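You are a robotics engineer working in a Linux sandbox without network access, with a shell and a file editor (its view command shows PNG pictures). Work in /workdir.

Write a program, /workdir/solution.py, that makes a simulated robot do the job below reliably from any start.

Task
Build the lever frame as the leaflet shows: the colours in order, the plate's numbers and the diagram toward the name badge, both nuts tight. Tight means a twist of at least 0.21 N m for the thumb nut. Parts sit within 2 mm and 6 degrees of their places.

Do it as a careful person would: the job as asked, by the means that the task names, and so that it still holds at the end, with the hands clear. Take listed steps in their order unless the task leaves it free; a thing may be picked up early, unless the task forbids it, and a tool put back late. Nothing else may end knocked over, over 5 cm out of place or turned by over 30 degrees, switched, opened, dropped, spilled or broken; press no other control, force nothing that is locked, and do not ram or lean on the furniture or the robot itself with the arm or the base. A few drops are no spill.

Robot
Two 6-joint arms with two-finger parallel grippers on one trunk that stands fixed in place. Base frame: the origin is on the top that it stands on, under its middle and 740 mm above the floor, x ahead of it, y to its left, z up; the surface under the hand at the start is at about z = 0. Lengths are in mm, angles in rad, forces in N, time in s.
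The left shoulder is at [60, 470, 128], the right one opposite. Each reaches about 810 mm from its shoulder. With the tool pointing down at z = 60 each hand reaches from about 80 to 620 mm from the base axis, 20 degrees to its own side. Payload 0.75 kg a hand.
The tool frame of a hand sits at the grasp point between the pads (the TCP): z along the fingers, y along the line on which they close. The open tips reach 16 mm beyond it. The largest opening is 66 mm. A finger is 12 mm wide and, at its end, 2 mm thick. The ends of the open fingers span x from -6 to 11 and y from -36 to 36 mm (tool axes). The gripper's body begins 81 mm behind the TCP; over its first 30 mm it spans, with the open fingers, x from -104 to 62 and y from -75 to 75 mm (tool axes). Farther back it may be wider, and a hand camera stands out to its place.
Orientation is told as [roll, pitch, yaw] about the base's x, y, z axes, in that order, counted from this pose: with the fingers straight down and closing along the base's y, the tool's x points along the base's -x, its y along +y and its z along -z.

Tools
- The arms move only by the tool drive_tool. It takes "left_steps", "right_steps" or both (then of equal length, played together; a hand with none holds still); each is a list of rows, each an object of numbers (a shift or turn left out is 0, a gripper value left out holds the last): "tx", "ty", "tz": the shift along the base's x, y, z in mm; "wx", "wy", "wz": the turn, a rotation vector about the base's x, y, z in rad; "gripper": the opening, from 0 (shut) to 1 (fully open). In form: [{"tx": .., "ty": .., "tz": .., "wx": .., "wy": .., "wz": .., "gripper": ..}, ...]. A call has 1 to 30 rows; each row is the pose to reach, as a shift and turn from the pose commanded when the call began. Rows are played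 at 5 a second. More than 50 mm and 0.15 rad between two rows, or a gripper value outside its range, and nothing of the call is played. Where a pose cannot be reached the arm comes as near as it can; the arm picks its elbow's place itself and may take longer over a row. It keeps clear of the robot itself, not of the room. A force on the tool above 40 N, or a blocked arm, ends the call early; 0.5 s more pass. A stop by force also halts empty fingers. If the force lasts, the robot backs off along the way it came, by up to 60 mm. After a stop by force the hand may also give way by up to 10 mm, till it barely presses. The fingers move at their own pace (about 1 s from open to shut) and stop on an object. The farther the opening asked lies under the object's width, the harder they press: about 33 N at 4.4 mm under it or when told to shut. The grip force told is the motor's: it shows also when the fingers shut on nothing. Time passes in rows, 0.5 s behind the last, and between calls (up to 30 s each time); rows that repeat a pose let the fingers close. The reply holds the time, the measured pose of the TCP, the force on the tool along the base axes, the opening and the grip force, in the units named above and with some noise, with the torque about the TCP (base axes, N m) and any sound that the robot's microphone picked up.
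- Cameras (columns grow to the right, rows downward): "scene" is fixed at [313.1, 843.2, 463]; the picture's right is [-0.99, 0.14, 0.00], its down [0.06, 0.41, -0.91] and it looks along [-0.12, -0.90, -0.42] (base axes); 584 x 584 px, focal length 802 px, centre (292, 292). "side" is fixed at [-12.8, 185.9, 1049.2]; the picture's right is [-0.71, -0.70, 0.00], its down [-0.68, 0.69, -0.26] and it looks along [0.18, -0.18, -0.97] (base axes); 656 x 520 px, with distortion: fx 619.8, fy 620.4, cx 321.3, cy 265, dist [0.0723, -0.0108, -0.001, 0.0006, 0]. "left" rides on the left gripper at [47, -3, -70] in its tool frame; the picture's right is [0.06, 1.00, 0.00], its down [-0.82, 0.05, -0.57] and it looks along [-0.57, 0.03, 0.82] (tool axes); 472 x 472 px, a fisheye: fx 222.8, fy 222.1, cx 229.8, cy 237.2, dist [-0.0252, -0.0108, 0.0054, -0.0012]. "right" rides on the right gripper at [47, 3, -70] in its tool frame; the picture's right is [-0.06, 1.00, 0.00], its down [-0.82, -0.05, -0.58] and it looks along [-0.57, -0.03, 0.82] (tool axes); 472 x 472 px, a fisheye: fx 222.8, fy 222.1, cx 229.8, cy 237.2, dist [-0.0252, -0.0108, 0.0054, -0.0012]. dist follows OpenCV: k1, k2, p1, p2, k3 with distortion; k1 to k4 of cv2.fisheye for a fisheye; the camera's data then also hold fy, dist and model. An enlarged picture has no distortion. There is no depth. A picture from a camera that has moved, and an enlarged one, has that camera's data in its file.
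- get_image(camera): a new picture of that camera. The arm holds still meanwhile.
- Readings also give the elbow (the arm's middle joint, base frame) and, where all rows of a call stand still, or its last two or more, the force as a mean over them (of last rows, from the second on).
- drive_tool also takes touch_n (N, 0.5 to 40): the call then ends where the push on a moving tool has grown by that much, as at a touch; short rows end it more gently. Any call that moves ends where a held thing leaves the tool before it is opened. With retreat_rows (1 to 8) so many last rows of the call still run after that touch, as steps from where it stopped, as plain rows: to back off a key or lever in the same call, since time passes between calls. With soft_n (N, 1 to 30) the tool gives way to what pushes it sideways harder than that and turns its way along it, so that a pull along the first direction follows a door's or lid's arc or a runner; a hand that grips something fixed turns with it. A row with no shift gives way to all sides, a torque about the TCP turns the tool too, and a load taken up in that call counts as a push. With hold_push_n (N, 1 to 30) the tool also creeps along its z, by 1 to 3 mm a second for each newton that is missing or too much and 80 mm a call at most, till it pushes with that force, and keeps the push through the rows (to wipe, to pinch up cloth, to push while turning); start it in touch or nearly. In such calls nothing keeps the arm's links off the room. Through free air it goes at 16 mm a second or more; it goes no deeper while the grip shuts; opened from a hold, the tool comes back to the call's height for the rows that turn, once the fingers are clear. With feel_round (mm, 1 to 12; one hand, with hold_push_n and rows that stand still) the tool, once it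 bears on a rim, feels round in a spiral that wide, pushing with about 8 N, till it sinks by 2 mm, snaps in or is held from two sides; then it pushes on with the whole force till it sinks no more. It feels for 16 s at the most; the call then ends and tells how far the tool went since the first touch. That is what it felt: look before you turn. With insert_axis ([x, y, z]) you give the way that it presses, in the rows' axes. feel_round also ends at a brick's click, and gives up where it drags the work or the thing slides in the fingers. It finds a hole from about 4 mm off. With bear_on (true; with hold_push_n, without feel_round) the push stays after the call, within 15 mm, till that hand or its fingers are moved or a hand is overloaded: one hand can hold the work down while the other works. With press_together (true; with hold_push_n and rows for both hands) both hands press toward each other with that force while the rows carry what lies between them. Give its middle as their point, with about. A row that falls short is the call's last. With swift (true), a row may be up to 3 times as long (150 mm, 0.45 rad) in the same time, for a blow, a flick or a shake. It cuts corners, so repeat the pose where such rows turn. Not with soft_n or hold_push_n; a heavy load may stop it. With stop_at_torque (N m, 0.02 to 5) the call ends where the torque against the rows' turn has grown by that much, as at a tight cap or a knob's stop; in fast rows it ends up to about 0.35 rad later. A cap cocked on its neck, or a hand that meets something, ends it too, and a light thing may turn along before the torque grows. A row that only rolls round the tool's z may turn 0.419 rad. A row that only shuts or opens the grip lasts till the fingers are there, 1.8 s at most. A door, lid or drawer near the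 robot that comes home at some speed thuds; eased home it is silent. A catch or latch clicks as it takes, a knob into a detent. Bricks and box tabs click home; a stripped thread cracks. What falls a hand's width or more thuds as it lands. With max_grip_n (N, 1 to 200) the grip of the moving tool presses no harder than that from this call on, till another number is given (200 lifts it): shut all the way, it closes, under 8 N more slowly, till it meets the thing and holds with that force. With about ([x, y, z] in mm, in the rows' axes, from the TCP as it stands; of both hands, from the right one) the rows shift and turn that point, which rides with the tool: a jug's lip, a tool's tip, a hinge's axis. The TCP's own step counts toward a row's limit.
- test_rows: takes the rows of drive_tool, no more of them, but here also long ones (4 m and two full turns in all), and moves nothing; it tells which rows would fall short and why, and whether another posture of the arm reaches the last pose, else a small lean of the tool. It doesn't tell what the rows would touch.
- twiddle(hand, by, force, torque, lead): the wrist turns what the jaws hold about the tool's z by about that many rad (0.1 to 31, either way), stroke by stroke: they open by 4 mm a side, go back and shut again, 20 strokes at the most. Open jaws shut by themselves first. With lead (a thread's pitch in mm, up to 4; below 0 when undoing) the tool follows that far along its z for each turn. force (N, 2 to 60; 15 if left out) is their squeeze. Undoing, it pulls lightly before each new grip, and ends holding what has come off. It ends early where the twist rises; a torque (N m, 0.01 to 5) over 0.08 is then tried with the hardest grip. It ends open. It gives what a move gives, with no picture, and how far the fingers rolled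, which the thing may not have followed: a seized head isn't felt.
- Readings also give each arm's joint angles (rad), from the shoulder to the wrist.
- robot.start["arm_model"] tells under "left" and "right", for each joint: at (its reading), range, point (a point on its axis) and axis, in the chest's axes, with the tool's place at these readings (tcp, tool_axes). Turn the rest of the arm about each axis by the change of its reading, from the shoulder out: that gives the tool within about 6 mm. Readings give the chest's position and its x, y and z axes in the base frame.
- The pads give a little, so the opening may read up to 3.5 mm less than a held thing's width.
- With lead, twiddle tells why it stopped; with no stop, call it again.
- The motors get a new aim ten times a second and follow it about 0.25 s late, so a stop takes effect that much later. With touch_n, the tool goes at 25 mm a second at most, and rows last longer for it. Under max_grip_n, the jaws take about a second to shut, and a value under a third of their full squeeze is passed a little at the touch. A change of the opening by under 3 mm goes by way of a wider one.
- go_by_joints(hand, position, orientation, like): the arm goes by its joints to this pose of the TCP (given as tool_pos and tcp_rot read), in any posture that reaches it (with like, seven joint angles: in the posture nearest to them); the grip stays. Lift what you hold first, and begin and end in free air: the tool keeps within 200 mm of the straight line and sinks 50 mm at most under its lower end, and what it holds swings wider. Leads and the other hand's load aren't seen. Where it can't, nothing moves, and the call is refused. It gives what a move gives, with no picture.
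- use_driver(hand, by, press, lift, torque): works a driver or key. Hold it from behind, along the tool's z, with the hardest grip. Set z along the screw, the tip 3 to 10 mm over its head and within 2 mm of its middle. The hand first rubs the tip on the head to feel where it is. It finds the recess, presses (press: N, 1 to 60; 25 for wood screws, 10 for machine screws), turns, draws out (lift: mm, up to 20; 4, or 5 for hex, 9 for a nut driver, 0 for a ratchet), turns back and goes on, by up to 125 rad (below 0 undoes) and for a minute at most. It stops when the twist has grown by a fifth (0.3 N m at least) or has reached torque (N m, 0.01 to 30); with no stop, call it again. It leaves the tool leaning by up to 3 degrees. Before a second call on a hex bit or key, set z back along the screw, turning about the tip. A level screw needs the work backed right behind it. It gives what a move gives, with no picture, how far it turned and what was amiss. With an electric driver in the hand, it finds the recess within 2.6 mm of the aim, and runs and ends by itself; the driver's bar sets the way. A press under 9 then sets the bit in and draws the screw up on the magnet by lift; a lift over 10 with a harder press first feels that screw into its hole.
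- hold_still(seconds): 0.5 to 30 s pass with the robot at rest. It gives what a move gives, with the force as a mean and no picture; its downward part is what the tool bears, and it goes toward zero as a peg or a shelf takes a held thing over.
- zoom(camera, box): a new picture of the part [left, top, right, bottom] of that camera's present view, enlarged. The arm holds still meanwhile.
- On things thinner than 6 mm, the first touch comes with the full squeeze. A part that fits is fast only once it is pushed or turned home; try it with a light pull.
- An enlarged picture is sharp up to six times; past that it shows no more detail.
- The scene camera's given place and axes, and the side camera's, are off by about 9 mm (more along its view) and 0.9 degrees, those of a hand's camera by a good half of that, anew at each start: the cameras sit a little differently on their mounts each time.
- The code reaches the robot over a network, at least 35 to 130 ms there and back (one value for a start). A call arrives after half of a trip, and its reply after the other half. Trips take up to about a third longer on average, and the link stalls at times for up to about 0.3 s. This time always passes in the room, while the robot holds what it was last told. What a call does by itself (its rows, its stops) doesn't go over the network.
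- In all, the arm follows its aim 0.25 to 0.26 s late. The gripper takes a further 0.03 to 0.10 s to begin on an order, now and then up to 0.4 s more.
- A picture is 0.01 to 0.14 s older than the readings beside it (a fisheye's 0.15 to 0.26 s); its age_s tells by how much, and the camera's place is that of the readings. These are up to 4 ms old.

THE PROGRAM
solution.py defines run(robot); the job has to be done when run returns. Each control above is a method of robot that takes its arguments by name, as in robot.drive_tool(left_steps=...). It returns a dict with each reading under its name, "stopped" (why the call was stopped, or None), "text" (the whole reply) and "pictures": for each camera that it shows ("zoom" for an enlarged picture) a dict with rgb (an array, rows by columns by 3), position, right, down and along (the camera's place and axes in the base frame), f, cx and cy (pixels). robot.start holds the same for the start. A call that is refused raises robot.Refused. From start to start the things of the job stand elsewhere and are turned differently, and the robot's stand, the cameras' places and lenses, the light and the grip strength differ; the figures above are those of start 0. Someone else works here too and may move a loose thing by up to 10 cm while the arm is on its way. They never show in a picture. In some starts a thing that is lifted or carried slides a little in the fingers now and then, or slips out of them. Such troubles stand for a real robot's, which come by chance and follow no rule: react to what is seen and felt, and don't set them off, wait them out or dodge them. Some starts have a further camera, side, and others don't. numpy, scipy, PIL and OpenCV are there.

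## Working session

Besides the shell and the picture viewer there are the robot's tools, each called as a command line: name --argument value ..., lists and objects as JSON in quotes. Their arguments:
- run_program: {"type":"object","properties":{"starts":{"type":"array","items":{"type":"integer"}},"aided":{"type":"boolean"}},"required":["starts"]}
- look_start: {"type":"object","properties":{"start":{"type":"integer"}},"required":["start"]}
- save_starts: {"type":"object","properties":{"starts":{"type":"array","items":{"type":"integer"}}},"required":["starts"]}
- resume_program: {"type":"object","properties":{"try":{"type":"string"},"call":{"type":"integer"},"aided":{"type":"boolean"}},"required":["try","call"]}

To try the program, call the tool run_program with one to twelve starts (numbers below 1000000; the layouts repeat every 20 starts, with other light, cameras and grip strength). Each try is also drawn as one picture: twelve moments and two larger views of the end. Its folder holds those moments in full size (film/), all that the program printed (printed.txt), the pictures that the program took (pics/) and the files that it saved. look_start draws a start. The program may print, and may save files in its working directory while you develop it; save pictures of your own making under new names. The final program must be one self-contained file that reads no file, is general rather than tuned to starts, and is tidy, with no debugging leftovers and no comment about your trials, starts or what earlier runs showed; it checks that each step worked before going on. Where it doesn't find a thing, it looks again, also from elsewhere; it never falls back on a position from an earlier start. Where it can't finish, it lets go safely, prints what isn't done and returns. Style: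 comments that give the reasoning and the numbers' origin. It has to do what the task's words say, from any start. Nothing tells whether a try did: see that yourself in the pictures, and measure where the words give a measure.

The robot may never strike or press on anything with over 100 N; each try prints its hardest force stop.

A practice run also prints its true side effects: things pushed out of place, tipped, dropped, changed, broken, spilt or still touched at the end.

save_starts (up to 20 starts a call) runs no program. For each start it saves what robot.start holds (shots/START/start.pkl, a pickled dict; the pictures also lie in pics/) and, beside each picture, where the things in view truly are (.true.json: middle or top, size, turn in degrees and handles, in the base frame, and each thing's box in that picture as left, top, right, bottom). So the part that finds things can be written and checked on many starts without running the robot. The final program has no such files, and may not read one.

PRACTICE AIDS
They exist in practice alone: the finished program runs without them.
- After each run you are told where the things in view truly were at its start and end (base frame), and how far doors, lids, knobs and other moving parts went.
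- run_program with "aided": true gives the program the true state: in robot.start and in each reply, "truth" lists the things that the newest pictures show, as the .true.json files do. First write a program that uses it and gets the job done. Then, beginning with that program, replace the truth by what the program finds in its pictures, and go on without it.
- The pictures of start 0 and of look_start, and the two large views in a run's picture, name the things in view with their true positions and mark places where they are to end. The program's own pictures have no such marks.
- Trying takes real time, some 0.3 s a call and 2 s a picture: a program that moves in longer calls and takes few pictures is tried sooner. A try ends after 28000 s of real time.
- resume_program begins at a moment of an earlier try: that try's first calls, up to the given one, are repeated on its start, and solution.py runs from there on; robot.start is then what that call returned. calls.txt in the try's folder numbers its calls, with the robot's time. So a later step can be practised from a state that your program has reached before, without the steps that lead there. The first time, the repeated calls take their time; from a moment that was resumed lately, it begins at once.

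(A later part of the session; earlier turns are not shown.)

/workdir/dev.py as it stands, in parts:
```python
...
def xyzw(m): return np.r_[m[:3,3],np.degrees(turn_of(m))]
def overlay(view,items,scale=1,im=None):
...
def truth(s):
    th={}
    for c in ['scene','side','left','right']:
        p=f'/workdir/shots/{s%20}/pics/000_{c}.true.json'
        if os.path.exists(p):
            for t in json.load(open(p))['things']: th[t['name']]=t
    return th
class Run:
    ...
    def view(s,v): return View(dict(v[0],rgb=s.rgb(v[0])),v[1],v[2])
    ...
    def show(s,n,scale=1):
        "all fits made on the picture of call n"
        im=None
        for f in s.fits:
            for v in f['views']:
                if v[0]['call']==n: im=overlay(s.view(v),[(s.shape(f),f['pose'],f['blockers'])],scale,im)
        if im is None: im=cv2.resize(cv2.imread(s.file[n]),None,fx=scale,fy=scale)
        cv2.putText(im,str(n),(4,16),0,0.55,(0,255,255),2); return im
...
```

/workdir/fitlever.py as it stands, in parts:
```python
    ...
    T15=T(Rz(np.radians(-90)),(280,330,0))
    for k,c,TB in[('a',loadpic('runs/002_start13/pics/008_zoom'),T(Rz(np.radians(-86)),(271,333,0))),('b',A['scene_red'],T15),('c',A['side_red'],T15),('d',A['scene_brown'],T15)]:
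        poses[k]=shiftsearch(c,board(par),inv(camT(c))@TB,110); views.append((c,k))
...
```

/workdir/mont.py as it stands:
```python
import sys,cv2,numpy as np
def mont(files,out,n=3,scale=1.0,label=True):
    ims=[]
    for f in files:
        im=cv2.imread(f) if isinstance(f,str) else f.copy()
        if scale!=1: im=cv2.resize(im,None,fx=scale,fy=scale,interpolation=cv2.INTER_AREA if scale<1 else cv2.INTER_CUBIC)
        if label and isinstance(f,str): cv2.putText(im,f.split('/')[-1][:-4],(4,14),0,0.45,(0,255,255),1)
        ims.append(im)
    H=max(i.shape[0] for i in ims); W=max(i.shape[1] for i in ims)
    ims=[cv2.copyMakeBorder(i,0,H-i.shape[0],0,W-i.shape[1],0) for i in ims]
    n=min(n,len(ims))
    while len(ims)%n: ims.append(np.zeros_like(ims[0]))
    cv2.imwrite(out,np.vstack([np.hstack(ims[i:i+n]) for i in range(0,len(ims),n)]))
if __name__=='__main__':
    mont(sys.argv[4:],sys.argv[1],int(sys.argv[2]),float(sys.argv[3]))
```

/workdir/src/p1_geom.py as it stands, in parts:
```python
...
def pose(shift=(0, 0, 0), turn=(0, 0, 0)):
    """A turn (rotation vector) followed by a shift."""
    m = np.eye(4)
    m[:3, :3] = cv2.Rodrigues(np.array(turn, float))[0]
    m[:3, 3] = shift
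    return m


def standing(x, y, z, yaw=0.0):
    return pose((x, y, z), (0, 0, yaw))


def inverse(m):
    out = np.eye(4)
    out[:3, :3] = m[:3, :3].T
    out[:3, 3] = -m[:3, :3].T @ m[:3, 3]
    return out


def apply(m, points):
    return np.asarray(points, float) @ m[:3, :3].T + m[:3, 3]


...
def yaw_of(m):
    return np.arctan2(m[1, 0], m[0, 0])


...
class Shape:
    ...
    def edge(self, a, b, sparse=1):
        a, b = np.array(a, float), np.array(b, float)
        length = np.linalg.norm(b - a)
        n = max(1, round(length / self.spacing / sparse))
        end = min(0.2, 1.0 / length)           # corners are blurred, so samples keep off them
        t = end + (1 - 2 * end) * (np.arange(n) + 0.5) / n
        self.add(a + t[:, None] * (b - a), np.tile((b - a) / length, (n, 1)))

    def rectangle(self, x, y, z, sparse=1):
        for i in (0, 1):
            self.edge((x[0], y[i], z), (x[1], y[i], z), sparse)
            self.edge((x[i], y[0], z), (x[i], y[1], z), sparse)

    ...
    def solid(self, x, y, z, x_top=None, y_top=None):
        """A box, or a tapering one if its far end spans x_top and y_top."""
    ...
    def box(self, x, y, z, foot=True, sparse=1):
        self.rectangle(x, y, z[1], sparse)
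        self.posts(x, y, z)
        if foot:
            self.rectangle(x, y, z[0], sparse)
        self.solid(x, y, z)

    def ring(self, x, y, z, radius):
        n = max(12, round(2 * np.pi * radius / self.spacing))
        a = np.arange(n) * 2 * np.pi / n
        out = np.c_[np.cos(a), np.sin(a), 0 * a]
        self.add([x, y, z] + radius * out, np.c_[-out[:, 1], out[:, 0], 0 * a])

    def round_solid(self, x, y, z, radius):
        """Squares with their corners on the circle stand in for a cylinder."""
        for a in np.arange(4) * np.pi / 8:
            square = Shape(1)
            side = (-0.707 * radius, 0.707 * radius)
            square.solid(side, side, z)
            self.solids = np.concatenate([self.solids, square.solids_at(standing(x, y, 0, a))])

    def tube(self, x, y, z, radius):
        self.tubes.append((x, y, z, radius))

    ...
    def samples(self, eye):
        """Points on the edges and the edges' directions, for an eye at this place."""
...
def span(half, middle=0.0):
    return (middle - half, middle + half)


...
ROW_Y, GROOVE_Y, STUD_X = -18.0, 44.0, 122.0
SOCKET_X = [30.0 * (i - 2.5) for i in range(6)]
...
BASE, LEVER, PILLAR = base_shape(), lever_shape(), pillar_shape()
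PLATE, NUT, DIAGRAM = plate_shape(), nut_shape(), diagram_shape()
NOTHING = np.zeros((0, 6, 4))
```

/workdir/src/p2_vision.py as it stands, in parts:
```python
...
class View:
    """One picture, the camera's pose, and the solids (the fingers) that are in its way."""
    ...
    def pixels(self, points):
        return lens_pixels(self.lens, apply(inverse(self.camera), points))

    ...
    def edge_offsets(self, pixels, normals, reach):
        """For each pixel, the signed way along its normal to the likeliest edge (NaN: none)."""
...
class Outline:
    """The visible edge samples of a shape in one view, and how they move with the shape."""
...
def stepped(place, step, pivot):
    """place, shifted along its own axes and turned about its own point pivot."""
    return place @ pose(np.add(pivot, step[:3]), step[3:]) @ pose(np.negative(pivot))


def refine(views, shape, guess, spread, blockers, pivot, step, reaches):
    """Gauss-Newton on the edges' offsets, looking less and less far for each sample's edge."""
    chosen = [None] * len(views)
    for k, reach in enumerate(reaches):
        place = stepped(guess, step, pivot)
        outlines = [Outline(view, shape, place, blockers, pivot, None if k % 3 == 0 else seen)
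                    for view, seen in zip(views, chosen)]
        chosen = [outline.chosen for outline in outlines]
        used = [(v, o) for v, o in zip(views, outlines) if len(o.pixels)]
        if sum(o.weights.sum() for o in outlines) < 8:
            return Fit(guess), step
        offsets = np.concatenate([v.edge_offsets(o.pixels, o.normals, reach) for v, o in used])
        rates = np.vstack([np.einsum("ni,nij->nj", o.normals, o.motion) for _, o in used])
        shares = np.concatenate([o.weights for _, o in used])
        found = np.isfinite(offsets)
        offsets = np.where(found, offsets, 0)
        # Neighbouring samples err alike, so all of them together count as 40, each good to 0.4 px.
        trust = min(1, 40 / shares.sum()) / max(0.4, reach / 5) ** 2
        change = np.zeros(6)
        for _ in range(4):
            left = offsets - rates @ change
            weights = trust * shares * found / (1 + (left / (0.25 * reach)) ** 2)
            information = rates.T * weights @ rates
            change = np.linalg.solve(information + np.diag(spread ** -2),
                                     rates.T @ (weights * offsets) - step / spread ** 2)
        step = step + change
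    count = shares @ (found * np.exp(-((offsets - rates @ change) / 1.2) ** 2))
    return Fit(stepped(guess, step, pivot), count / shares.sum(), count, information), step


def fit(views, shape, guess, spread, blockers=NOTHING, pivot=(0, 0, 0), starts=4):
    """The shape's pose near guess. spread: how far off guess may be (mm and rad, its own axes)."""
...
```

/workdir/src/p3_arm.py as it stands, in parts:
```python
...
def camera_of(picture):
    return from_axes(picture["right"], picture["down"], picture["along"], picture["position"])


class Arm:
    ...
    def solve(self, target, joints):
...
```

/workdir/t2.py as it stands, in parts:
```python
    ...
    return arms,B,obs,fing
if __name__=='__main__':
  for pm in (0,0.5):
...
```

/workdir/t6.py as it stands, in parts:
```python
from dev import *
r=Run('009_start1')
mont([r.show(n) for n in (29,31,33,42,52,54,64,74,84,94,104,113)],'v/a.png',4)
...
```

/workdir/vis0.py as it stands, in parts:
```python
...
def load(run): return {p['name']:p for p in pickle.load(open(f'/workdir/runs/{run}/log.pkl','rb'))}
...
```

```bash
cd /workdir && cat > t9.py <<'E'
from dev import *
r=Run('011_start8'); places,tags=pickle.load(open(r.dir+'/places.pkl','rb'))
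print(tags)
mont([r.show(n) for n in tags if tags[n] in('pillar','nut')]+[r.show(n) for n in tags if tags[n] in('plate','diagram')][1:],'v/a.png',4)
for m in r.moves:
    if m['n']>75 and np.abs(m['off'][2])>2.2 and m['k'].get('pace')==10: print(m['n'],m['tool'][:3,3],m['off'][:3],m['joints'][:3],np.round((m['goal']-m['before'])*1e3,1),np.round(m['sag']*1e3,1),[l for x in r.replies if x[0]==m['n'] for l in x[3]['text'].split('\n') if 'reach' in l])
E
python3 t9.py
```

```text
{29: 'pillar', 31: 'pillar', 33: 'pillar', 35: 'pillar', 38: 'nut', 40: 'nut', 42: 'nut', 44: 'nut', 47: 'plate', 49: 'plate', 51: 'plate', 53: 'plate', 55: 'plate', 58: 'diagram', 60: 'diagram', 62: 'diagram', 64: 'diagram', 68: 'base', 70: 'base', 72: 'base', 74: 'base', 76: 'base'}
83 [275.85  10.13 137.34] [ 0.26 -0.58  2.34] [1.12 0.54 1.08] [ 1.7 -0.  -3.3 -0.  -0.   0. ] [  1.2 -11.9   3.6  -0.8 -15.2   5. ] []
85 [276.86  12.46 131.98] [ 1.29  1.94 -3.02] [1.11 0.54 1.09] [-2.8 -0.5  3.  -0.  -0.   0. ] [  0.9 -12.5  -0.1   0.8 -12.8   4. ] []
106 [284.48 -23.72 131.78] [ 0.29  0.96 -3.22] [1.13 0.71 0.79] [-1.1  1.6  3.3  0.  -0.   0. ] [  2.1 -18.7  -4.3   1.9  -8.6   4.1] []
109 [284.28 -24.65 137.88] [-0.05  0.24  2.88] [1.13 0.71 0.78] [-0.1  6.1 -5.1 -0.  -0.   0. ] [  2.6 -14.   -0.3   2.1 -13.3   5.3] []
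110 [284.56 -25.65 137.36] [ 0.33 -0.77  2.36] [1.13 0.71 0.77] [ 0.3  5.7 -0.8 -0.  -0.  -0. ] [  2.7 -12.7   2.1   1.8 -12.8   5.2] []
135 [273.88  25.5  138.82] [-0.42 -1.87  3.8 ] [1.11 0.48 1.18] [ 1.3 -0.6 -5.8 -0.  -0.  -0. ] [ -1.4 -11.5   2.4   4.1 -14.5   1.3] []
149 [276.27  29.68 131.19] [-0.96  1.34 -3.83] [1.1  0.48 1.2 ] [ 0.2 -0.2  3.5  0.  -0.   0. ] [ -1.3 -15.6  -2.4   2.6  -6.9   2. ] []
155 [279.27  50.78 132.74] [ 0.25  2.06 -2.25] [1.07 0.41 1.31] [-1.6  3.8  1.2 -0.  -0.   0. ] [  0.6 -15.3   0.3   0.1 -11.5   4.1] []
```

View /workdir/v/a.png

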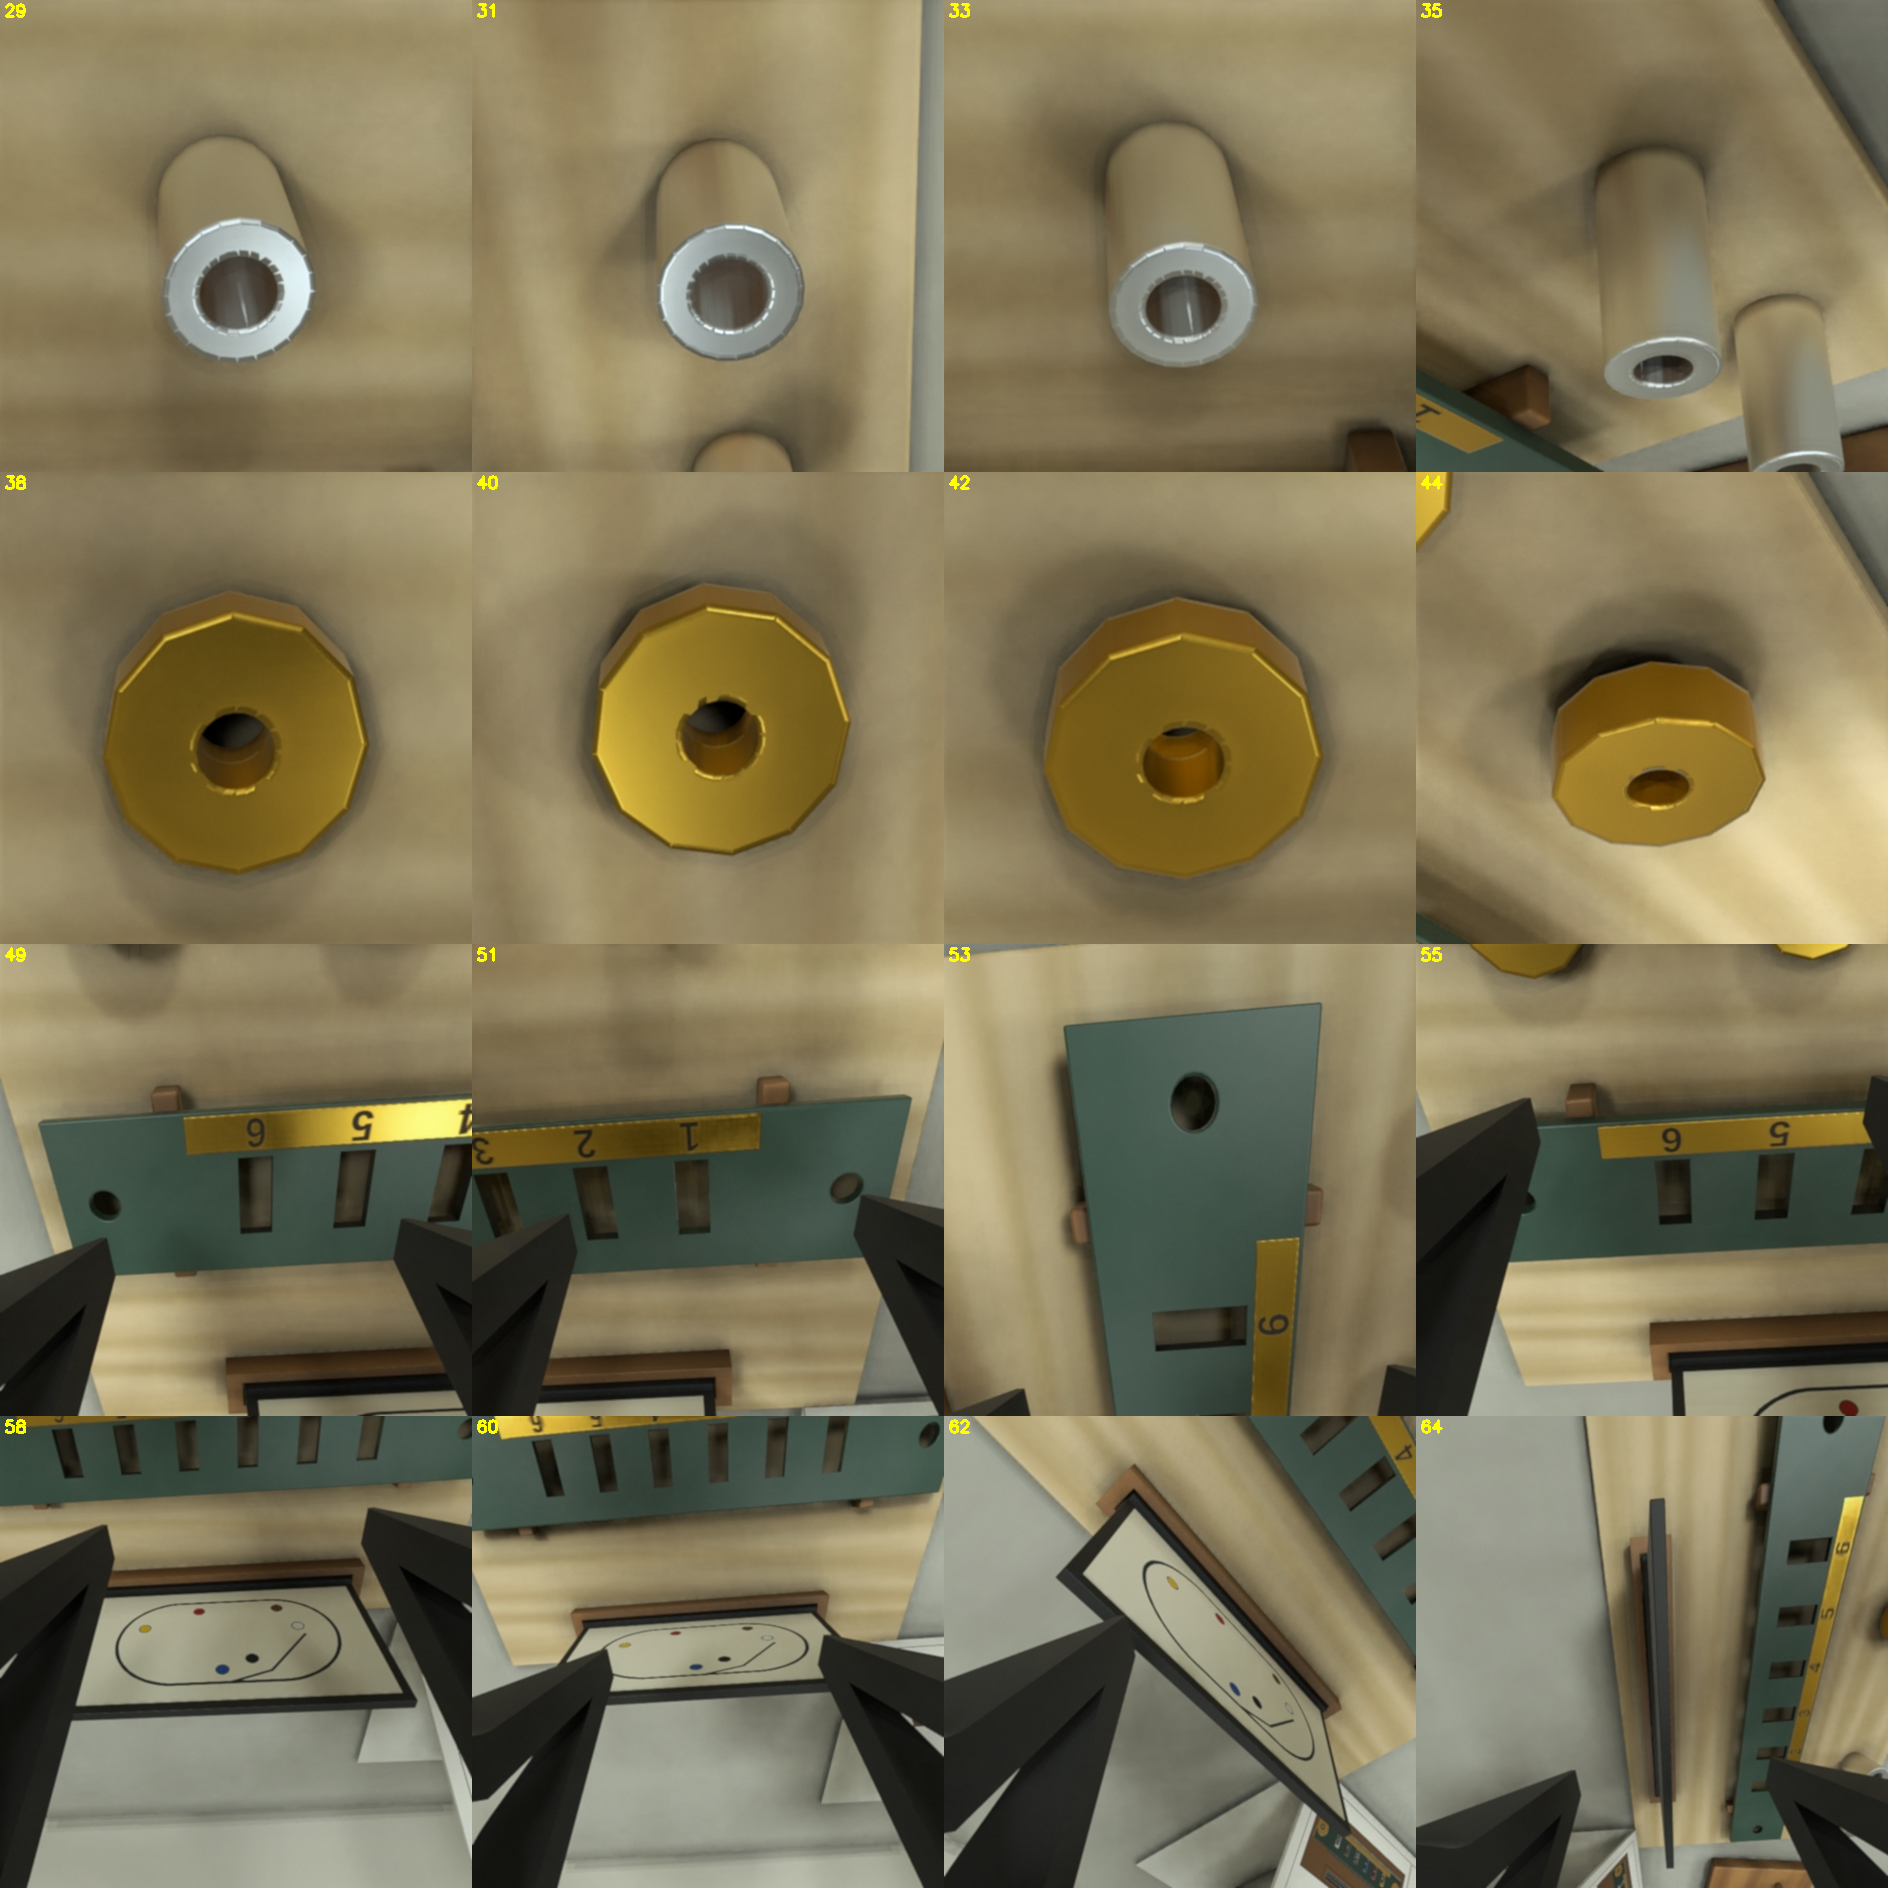

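```bash
cd /workdir && cat > bundle.py <<'E'
from dev import *
def bundle(build,par,free,groups,reaches=(6,4,3,2,2),cam_sd=(.3,.0015),tilt=1e-4,zsd=1.0):
    """groups: list of [pose, [views], blockers]; shared pose per group, small camera error per view"""
    par=dict(par); nv=sum(len(g[1]) for g in groups); N=len(free)+6*len(groups)+6*nv
    x=np.zeros(N); sd=np.r_[[3.]*len(free),np.tile([10,10,zsd,tilt,tilt,.2],len(groups)),np.tile([cam_sd[0]]*3+[cam_sd[1]]*3,nv)]
    def P(x): return {**par,**{k:par[k]+x[i] for i,k in enumerate(free)}}
    for reach in reaches:
        sh=build(P(x)); alts=[]
        for i in range(len(free)):
            for e in (1e-3,-1e-3):
                y=x.copy(); y[i]+=e; a=build(P(y))
                if len(a.samples(np.array([500.,0,0]))[0])==len(sh.samples(np.array([500.,0,0]))[0]): break
            alts.append((a,e))
        J=[];r=[];w=[];k=len(free)+6*len(groups); items=[]
        for gi,(T,views,bl) in enumerate(groups):
            g=len(free)+6*gi
            for v in views:
                place=stepped(T,x[g:g+6]+x[k:k+6],(0,0,0)); o=Outline(v,sh,place,bl); items.append((v,sh,place,bl))
                d=v.edge_offsets(o.pixels,o.normals,reach); A=np.zeros((len(d),N)); A[:,g:g+6]=A[:,k:k+6]=np.einsum('ni,nij->nj',o.normals,o.motion)
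                eye=apply(inverse(place),v.camera[:3,3])
                for i,(a,e) in enumerate(alts): A[:,i]=((v.pixels(apply(place,a.samples(eye)[0][o.chosen]))-o.pixels)*o.normals).sum(1)/e
                ok=np.isfinite(d); J.append(A[ok]); r.append(d[ok]); w.append(o.weights[ok]); k+=6
        J=np.vstack(J); r=np.concatenate(r); w=np.concatenate(w); dx=np.zeros(N)
        for _ in range(5):
            W=w/(1+((r-J@dx)/(.3*reach))**2)*2; H=J.T*W@J+np.diag(sd**-2.); dx=np.linalg.solve(H,J.T@(W*r)-x/sd**2)
        x+=dx
    s=np.sqrt(np.diag(np.linalg.inv(H))); print(' '.join(f'{k}={par[k]+x[i]:.2f}({s[i]:.2f})' for i,k in enumerate(free)),'| med',np.median(abs(r)).round(2))
    out=[stepped(g[0],x[len(free)+6*i:len(free)+6*i+6],(0,0,0)) for i,g in enumerate(groups)]
    print('  z',[round(T[2,3],2) for T in out])
    return P(x),out,items
def show(items,out='v/a.png',n=4,scale=1): mont([overlay(v,[(s,p,b)],scale) for v,s,p,b in items],out,n)
def closeups(kind,runs=('011_start8','011_start9')):
    G=[]
    for n in runs:
        r=Run(n); places,tags=pickle.load(open(r.dir+'/places.pkl','rb')); T=places[kind]
        G.append([standing(*T[:3,3],yaw_of(T)),[r.view(l['view']) for l in r.looks if tags.get(l['n'])==kind],NOTHING])
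    return G
class O(dict): __getattr__=dict.__getitem__
E
cat > b1.py <<'E'
from bundle import *
def pillar(p):
    p=O(p); s=Shape(1.); s.ring(0,0,p.h-.4,p.r); s.ring(0,0,p.h-.4,p.ri); s.ring(0,0,.4,p.rb); s.tube(0,0,(2,32),p.rb); s.round_solid(0,0,(.4,p.h-.4),8.9); return s
def polygon(s,z,r):
    a=np.arange(13)*np.pi/6+np.pi/12; c=np.c_[r*np.cos(a),r*np.sin(a),0*a+z]
    for u,v in zip(c,c[1:]): s.edge(u,v)
def nut(p):
    p=O(p); s=Shape(1.5); polygon(s,p.h,p.r); polygon(s,p.h0,p.r); s.ring(0,0,p.h,p.ri); s.round_solid(0,0,(p.h0,p.h),14.4); return s
def plate(p):
    p=O(p); s=Shape(2); s.box(span(p.a),span(p.b),(0,p.h),sparse=2)
    for x in SOCKET_X: s.rectangle(span(p.sx,x*p.k/75),span(p.sy,p.sm),p.h)
    for x in(-p.hx,p.hx): s.ring(x,p.hy,p.h,p.hr)
    s.rectangle(span(p.nx),(p.n0,p.n1),p.h+.5,sparse=2); return s
def diagram(p):
    p=O(p); s=Shape(3); s.box(span(p.a),span(p.t),(p.fh,p.h),foot=False); s.box(span(p.fa),span(p.ft),(0,p.fh),foot=False)
    for x in span(p.ca): s.edge((x,-p.t,p.c0),(x,-p.t,p.c1))
    for z in (p.c0,p.c1): s.edge((-p.ca,-p.t,z),(p.ca,-p.t,z))
    s.box(span(p.ha),span(p.hb),(0,p.hh),foot=True); return s
I=[]
G=closeups('pillar')
for g in G: g[0]=fit(g[1],PILLAR,g[0],[2,2,1,1e-4,1e-4,1e-4]).pose
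I+=bundle(pillar,dict(h=34,r=9,ri=4.6,rb=9),['h','r','ri','rb'],G)[2][:4:3]
G=closeups('nut')
for g in G: g[0]=fit(g[1],nut(dict(h=13.7,h0=4.3,r=15,ri=4.5)),g[0],[2,2,1,1e-4,1e-4,.3]).pose; print(xyzw(g[0]))
I+=bundle(nut,dict(h=13.7,h0=4.3,r=15,ri=4.5),['h0','r','ri'],G)[2][:4:3]
G=closeups('plate')
for g in G: g[0]=fit(g[1],PLATE,g[0],[2,2,1,1e-4,1e-4,.01]).pose
par=dict(a=136,b=25,h=4,sx=5.2,sy=12.1,sm=0,k=75,hx=122,hy=0,hr=4.7,nx=95,n0=-24,n1=-14.2)
I+=bundle(plate,par,[k for k in par],G)[2][1:4:2]
G=closeups('diagram'); par=dict(a=80,t=2.5,h=108,fh=18,fa=80,ft=6,ca=75,c0=23,c1=104,ha=87,hb=12,hh=12)
for g in G: g[0]=fit(g[1],diagram(par),g[0],[2,2,1,1e-4,1e-4,.02]).pose
I+=bundle(diagram,par,[k for k in par],G,(10,8,6,4,3,2,2),zsd=.3)[2][:4]
show(I[:6],n=6); mont([overlay(v,[(s,p,b)],2) for v,s,p,b in I[7:9]],'v/b.png',2)
E
python3 b1.py
```

```text
h=33.86(0.07) r=8.87(0.02) ri=4.63(0.01) rb=8.94(0.02) | med 0.41
  z [np.float64(6.55), np.float64(7.86)]
[ 206.05 -315.88    5.87    0.      0.    -15.77]
[ 211.03 -331.      6.09    0.     -0.    -12.77]
h0=4.68(0.03) r=15.02(0.03) ri=4.36(0.01) | med 0.23
  z [np.float64(5.7), np.float64(6.17)]
a=135.81(0.16) b=24.45(0.03) h=5.64(0.10) sx=5.15(0.01) sy=11.94(0.02) sm=-0.26(0.02) k=75.00(0.09) hx=121.74(0.15) hy=-0.21(0.04) hr=4.76(0.03) nx=94.92(0.12) n0=-24.19(0.04) n1=-14.23(0.03) | med 0.2
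  z [np.float64(17.26), np.float64(17.11)]
a=79.16(0.10) t=3.91(0.02) h=103.49(0.14) fh=18.70(0.18) fa=80.42(0.16) ft=4.15(0.07) ca=74.85(0.10) c0=27.60(0.13) c1=103.55(0.14) ha=92.65(0.10) hb=13.04(0.03) hh=0.04(0.09) | med 0.17
  z [np.float64(5.95), np.float64(6.25)]
```

View /workdir/v/b.png

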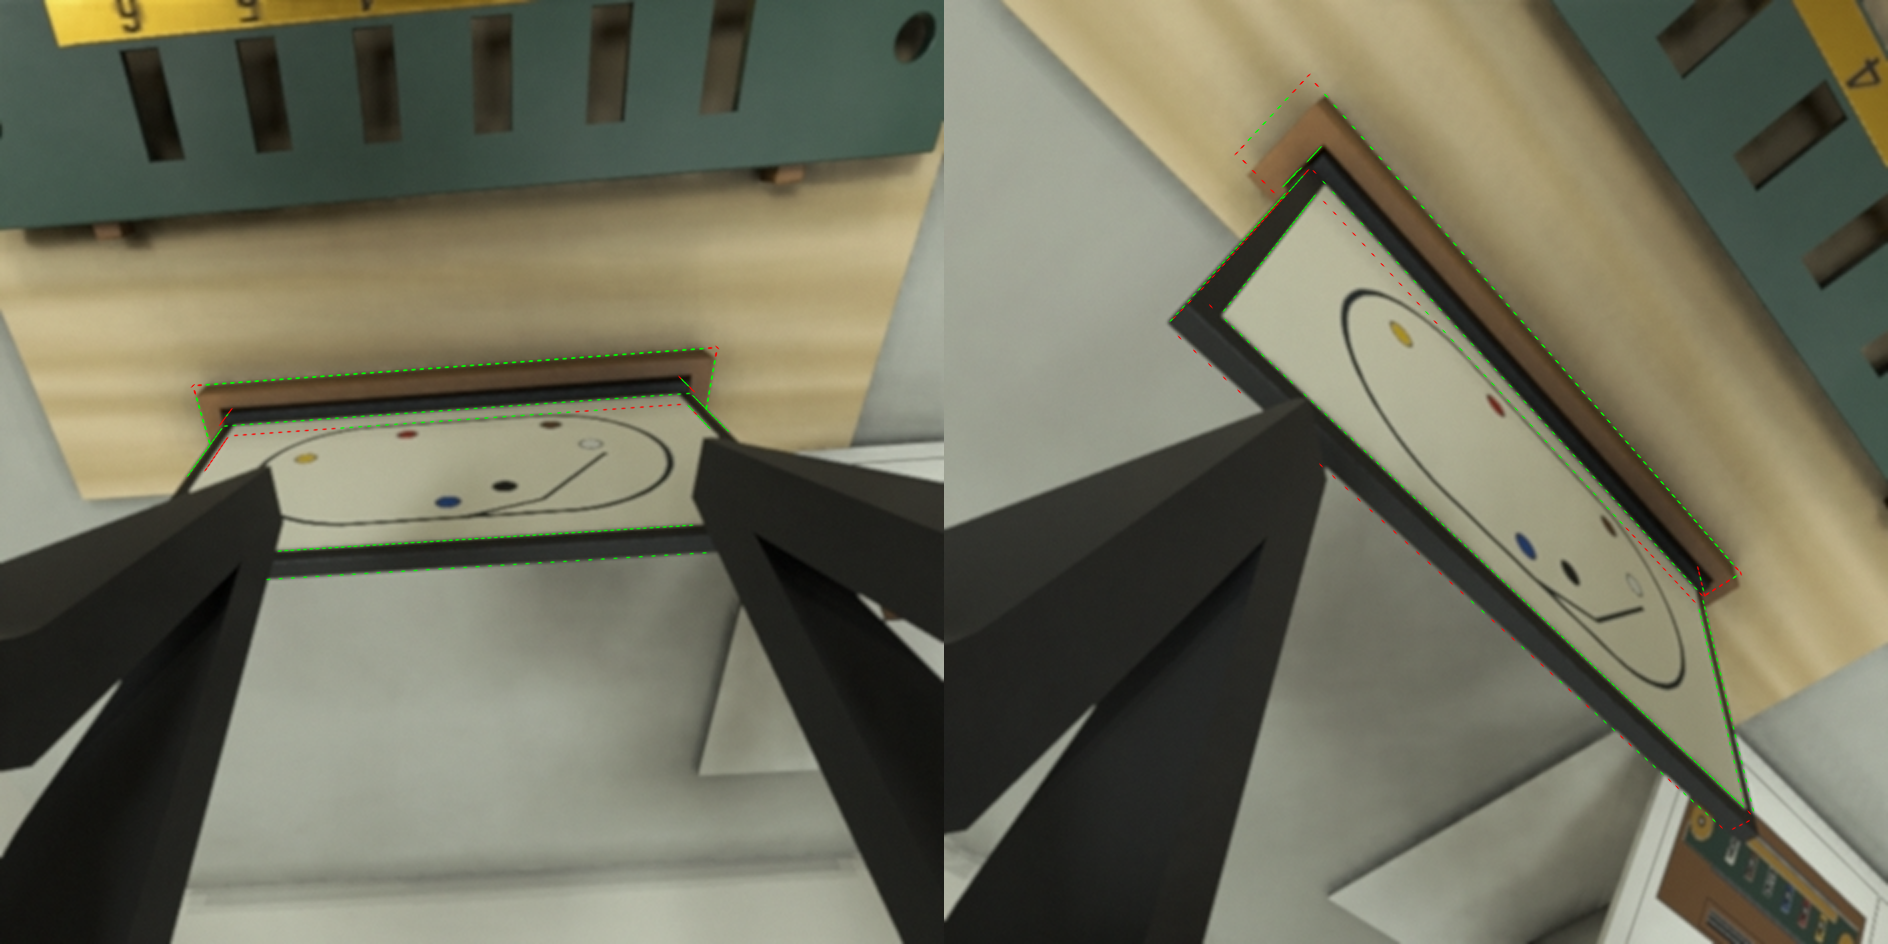

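```bash
cd /workdir && python3 mont.py v/a.png 3 1 runs/004_start4/scene_diag.png runs/004_start15/scene_diag.png runs/004_start4/side_diag.png
```

```text
(no output)
```

View /workdir/v/a.png

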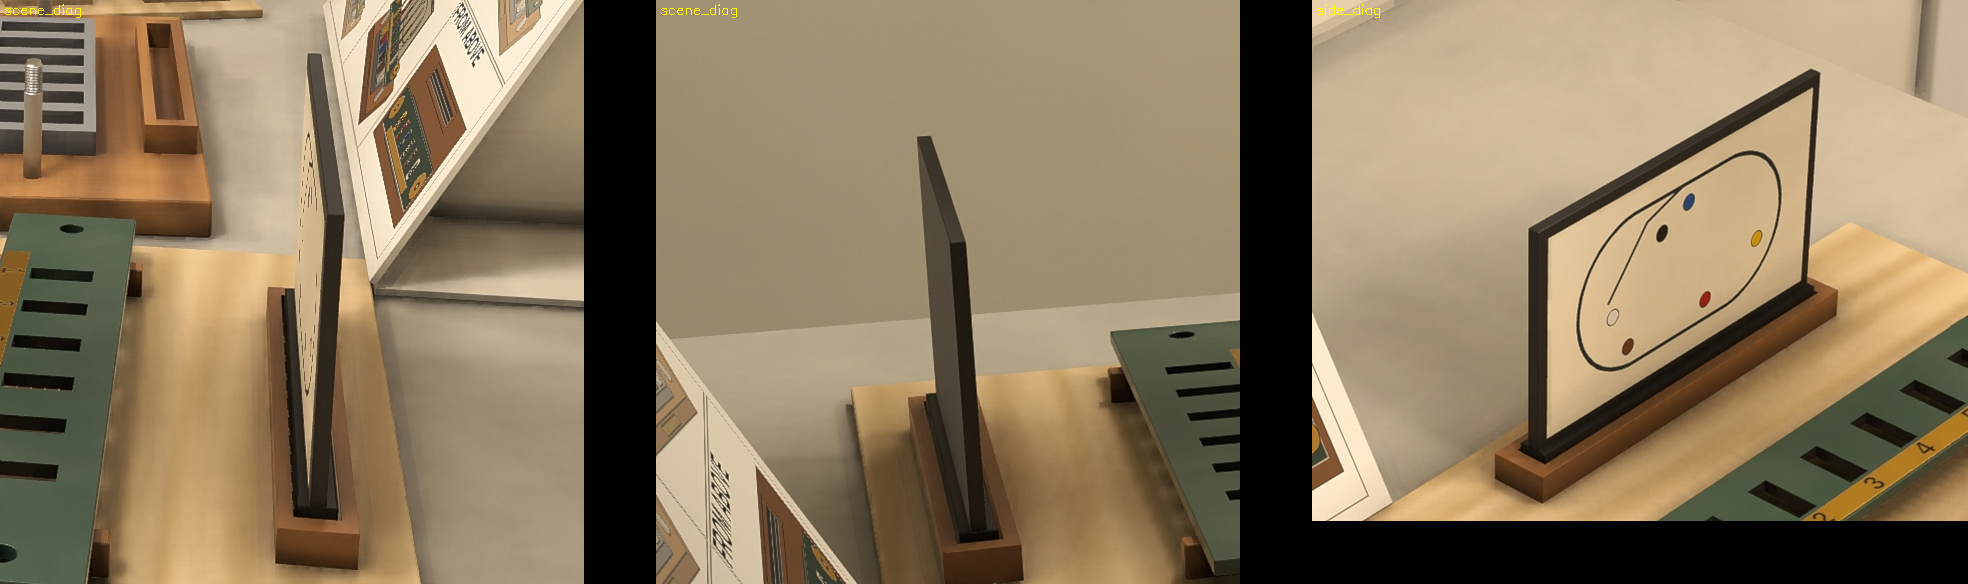

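```bash
cd /workdir && cat > b2.py <<'E'
from bundle import *
def diagram(p):
    p=O(p); s=Shape(3); s.box(span(p.a),span(p.t),(p.fh,p.h),foot=False); s.box(span(p.a),span(6),(0,p.fh),foot=False)
    for x in span(p.ca): s.edge((x,-p.t,p.c0),(x,-p.t,p.c1))
    for z in (p.c0,p.c1): s.edge((-p.ca,-p.t,z),(p.ca,-p.t,z))
    s.box(span(p.ha),span(p.hb),(0,14),foot=True); return s
G=closeups('diagram'); par=dict(a=80,t=2.5,h=108,fh=16,ca=76,c0=20,c1=104,ha=88,hb=12)
for g in G: g[0]=fit(g[1],diagram(par),g[0],[2,2,1,1e-4,1e-4,.02]).pose
I=bundle(diagram,par,[k for k in par],G,(4,3,3,2,2),zsd=.3)[2][2:3]
def lever(p):
    p=O(p); s=Shape(1.5); s.box(span(p.a),span(p.b),(p.z0,p.h))
    low,high,z=(p.l0,p.l1),(p.h0,p.h1),(p.h,p.st)
    for x in span(p.t):
        for i in(0,1): s.edge((x,low[i],z[0]),(x,high[i],z[1]))
    s.edge((-p.t,high[0],p.st),(p.t,high[0],p.st))
    s.solid(span(p.t),low,z,y_top=high)
    s.tube(0,p.ty,(p.st+2,p.st+6),p.r0); s.tube(0,p.ty,(111,116),p.r1)
    s.solid(span(2.3),(-2.3,10),(p.st,116)); s.solid(span(2.6),(-6.3,0),(71,85))
    for x in span(p.px):
        for y in span(p.py): pass
    if p.pocket:
        s.rectangle(span(p.px),span(p.py),7,sparse=2)
        s.solid((-p.px,-10.3),span(p.py),(0,7)); s.solid((10.3,p.px),span(p.py),(0,7)); s.solid(span(p.px),(-p.py,-23.2),(0,7)); s.solid(span(p.px),(23.2,p.py),(0,7))
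    return s
par=dict(a=8.9,b=21.9,z0=.3,h=34,l0=-7.3,l1=4.7,h0=-4.8,h1=4.2,st=92,t=3,ty=0,r0=2.7,r1=3.6,px=14,py=27,pocket=1)
G=[]
for n in('009_start1','009_start5'):
    r=Run(n); F=[f for f in r.fits if f['shape']=='LEVER' and f['views'][0][0]['cam']=='zoom'][:3]; T=F[2]['pose']
    G.append([standing(*T[:2,3],6,yaw_of(T)),[r.view(f['views'][0]) for f in F],NOTHING])
par,_,J=bundle(lever,par,[k for k in par if k not in('z0','pocket')],G,(5,4,3,3,2,2),zsd=.4); I+=J[3:6]
def base(p):
    p=O(p); s=Shape(3); s.box(span(p.a),span(p.b,p.bm),(0,p.h),foot=False,sparse=2)
    x,y,inner,z=span(p.ga),span(p.gb,ROW_Y),span(p.sb,ROW_Y),(17,p.gh)
    s.rectangle(x,y,p.gh); s.rectangle(x,y,18,sparse=2); s.solid(x,(y[0],inner[0]),z); s.solid(x,(inner[1],y[1]),z); bars=[x[0]]
    for m in SOCKET_X: s.rectangle(span(p.sa,m),inner,p.gh); bars+=span(p.sa,m)
    for bar in zip(bars[::2],bars[1::2]+[x[1]]): s.solid(bar,y,z)
    x,y,z=span(p.ra),span(p.rb,p.ry),(17,p.rh); ix,iy=span(p.ia),span(p.ib,p.ry)
    s.rectangle(x,y,p.rh,sparse=1.5); s.rectangle(ix,iy,p.rh); s.solid(x,(y[0],iy[0]),z); s.solid(x,(iy[1],y[1]),z); s.solid((x[0],ix[0]),y,z); s.solid((ix[1],x[1]),y,z)
    for x in(-p.sx,p.sx): s.tube(x,p.sy,(20,58),p.sr); s.round_solid(x,p.sy,(18,72),3.9)
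    return s
par=dict(a=144.3,b=59.4,bm=0,h=17.4,ga=94,gb=28,sb=22.3,sa=9.33,gh=30,ra=87.9,rb=12,ry=44,rh=32,ia=80.4,ib=6.4,sx=122,sy=-18,sr=4)
I+=bundle(base,par,list(par),closeups('base'),(4,3,3,2,2),zsd=.4,tilt=.002)[2][:4]
show(I)
E
python3 b2.py
```

```text
a=79.29(0.10) t=2.46(0.02) h=109.14(0.13) fh=16.88(0.13) ca=74.94(0.10) c0=19.30(0.13) c1=104.82(0.13) ha=87.34(0.10) hb=12.21(0.04) | med 0.32
  z [np.float64(5.25), np.float64(5.19)]
a=8.84(0.02) b=21.80(0.04) h=34.27(0.13) l0=-8.18(0.11) l1=4.04(0.17) h0=-6.57(0.11) h1=2.32(0.15) st=96.45(0.31) t=2.95(0.03) ty=1.96(0.16) r0=3.24(0.11) r1=3.90(0.08) px=13.92(0.03) py=26.76(0.06) | med 0.31
  z [np.float64(5.98), np.float64(6.49)]
a=144.36(0.06) b=59.52(0.05) bm=-0.15(0.05) h=17.80(0.19) ga=93.91(0.04) gb=27.94(0.02) sb=22.25(0.02) sa=9.30(0.01) gh=30.08(0.18) ra=87.82(0.11) rb=11.96(0.03) ry=43.98(0.06) rh=31.90(0.19) ia=80.46(0.11) ib=6.38(0.03) sx=121.93(0.09) sy=-17.94(0.09) sr=3.90(0.05) | med 0.07
  z [np.float64(0.11), np.float64(0.32)]
```

View /workdir/v/a.png

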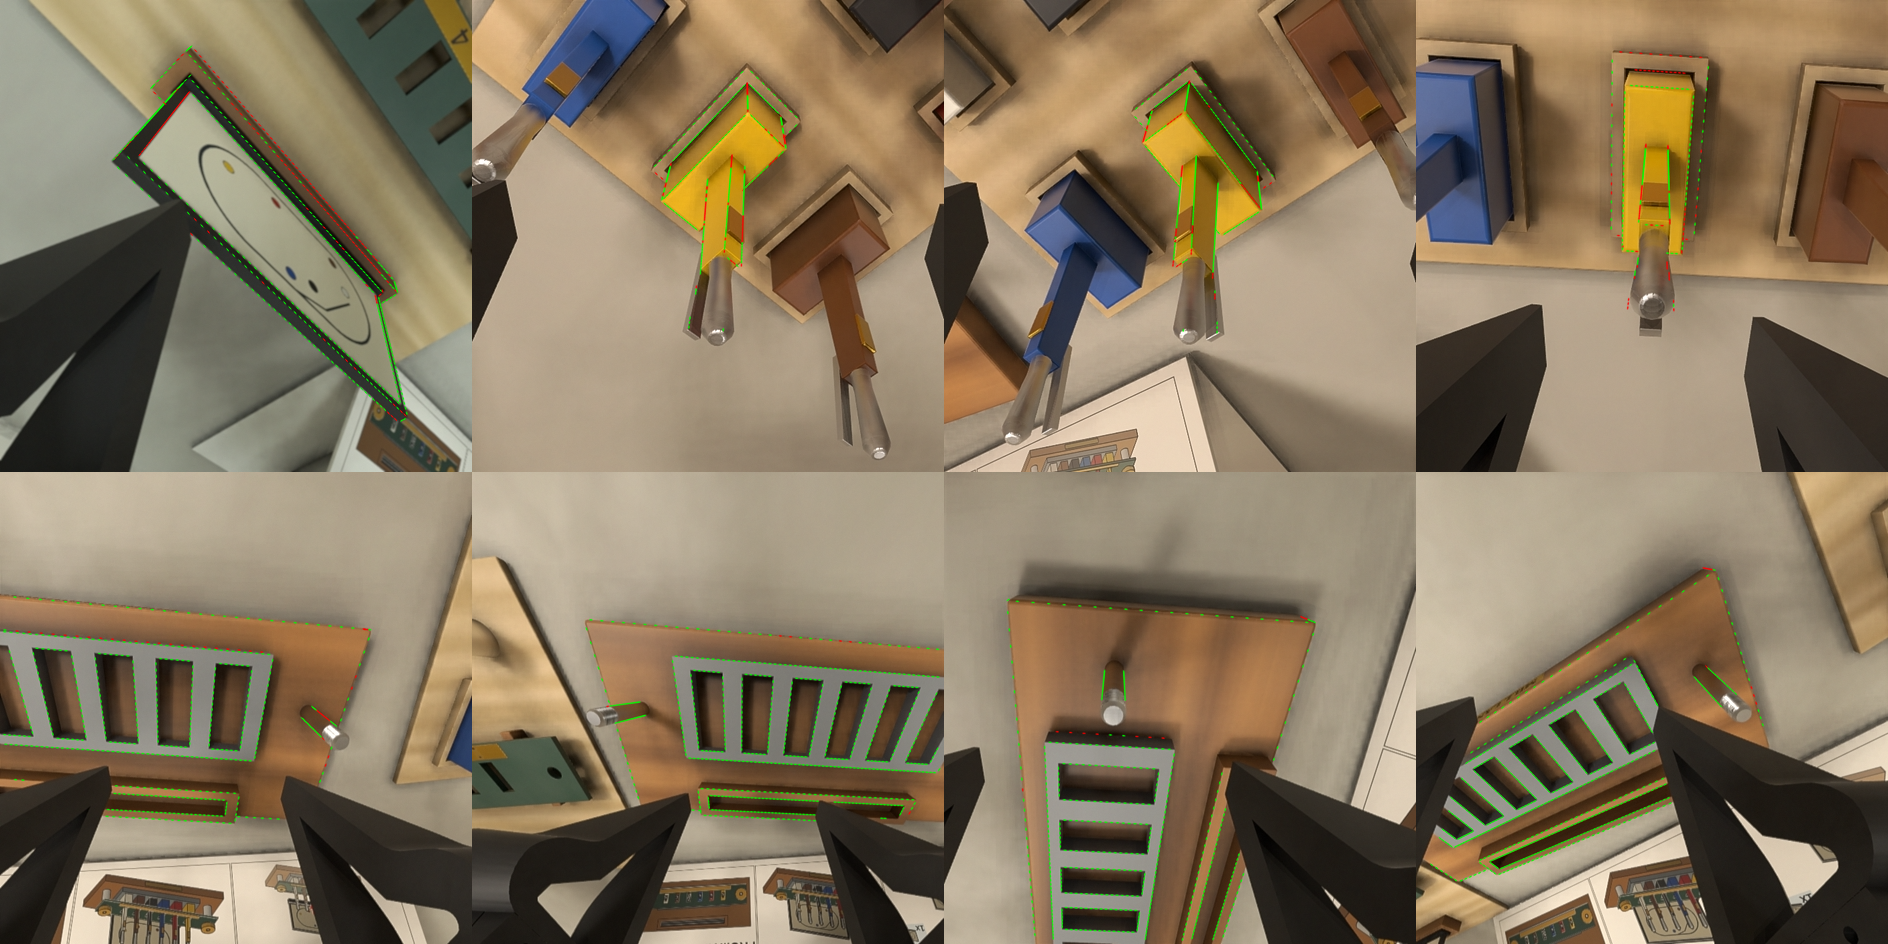

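```bash
cd /workdir && cat > b3.py <<'E'
from bundle import *
def lever(p):
    p=O(p); s=Shape(1.2); s.box(span(p.a),span(p.b),(.3,p.h))
    low,high,z=(p.l0,p.l1),(p.h0,p.h1),(34,p.st)
    for x in span(p.t):
        for i in(0,1): s.edge((x,low[i],z[0]),(x,high[i],z[1]),1.5)
        s.edge((x,high[0],p.st),(x,high[1],p.st))
    s.edge((-p.t,high[0],p.st),(p.t,high[0],p.st),.7); s.edge((-p.t,low[0],34),(p.t,low[0],34),.7)
    s.solid(span(p.t),low,z,y_top=high)
    s.tube(0,p.ty,(p.st+2,p.st+6),p.r0); s.tube(0,p.ty,(110,115),p.r1)
    s.solid(span(2.3),(-2.3,10),(p.st,116)); s.solid(span(p.nx),(p.ny,0),(p.n0,p.n1))
    for x in span(p.nx): s.edge((x,p.ny,p.n0),(x,p.ny,p.n1))
    for zz in (p.n0,p.n1): s.edge((-p.nx,p.ny,zz),(p.nx,p.ny,zz),.7)
    if p.pocket:
        s.solid((-14,-10.3),span(27),(0,7)); s.solid((10.3,14),span(27),(0,7)); s.solid(span(14),(-27,-23.2),(0,7)); s.solid(span(14),(23.2,27),(0,7))
    return s
par=dict(a=8.85,b=21.8,h=33.9,l0=-7.7,l1=4.2,h0=-4.8,h1=4.2,st=92,t=2.95,ty=0,r0=2.7,r1=3.6,nx=2.5,ny=-6.2,n0=71,n1=84,pocket=1)
if __name__=='__main__':
    G=[]
    for n in('009_start1','009_start5'):
        r=Run(n); F=[f for f in r.fits if f['shape']=='LEVER' and f['views'][0][0]['cam']=='zoom'][:4]; T=F[2]['pose']
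        l=[l for l in r.looks if F[2]['n']<l['n']<F[3]['n']][0]
        G.append([standing(*T[:2,3],6,yaw_of(T)),[r.view(f['views'][0]) for f in F[:3]]+[r.view(l['view'])],NOTHING])
    A={p['name']:p for p in pickle.load(open('runs/004_start15/log.pkl','rb'))}; T=truth(15)
    for nm,key in(('scene_red','white'),('scene_brown','blue')):
        v=View(A[nm],camera_of(A[nm])); t=T[key+' signal lever']; P=standing(*t['centre'][:2],6,np.radians(t['yaw']))
        f=max([fit([v],lever(par),pose((dx,0,dz))@P,[.1,4,4,.01,.01,.01]) for dx in(-12,-6,0,6,12) for dz in(-12,-6,0,6,12)],key=lambda f:f.count); print(nm,f.support,xyzw(f.pose)-xyzw(P))
        if f.support>.5: G.append([f.pose,[v],NOTHING])
    par,_,J=bundle(lever,par,[k for k in par if k not in('pocket',)],G,(6,5,4,3,3,2,2),zsd=.4)
    show([J[i] for i in (3,7)]+J[8:],n=4)
E
python3 b3.py
```

```text
scene_red 0.5907677060405225 [ -3.76   0.01 -14.4    0.57  -1.42  -0.26]
scene_brown 0.5123104937654618 [ -1.55   0.01 -15.23   1.65  -0.99  -0.08]
a=8.77(0.02) b=21.67(0.03) h=34.96(0.14) l0=-8.26(0.07) l1=3.64(0.06) h0=-6.69(0.05) h1=3.75(0.07) st=94.51(0.15) t=2.93(0.02) ty=-2.07(0.09) r0=2.78(0.05) r1=3.33(0.04) nx=2.99(0.04) ny=-7.23(0.06) n0=69.96(0.23) n1=84.79(0.21) | med 0.36
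  z [np.float64(5.86), np.float64(6.47), np.float64(-8.52), np.float64(-9.04)]
```

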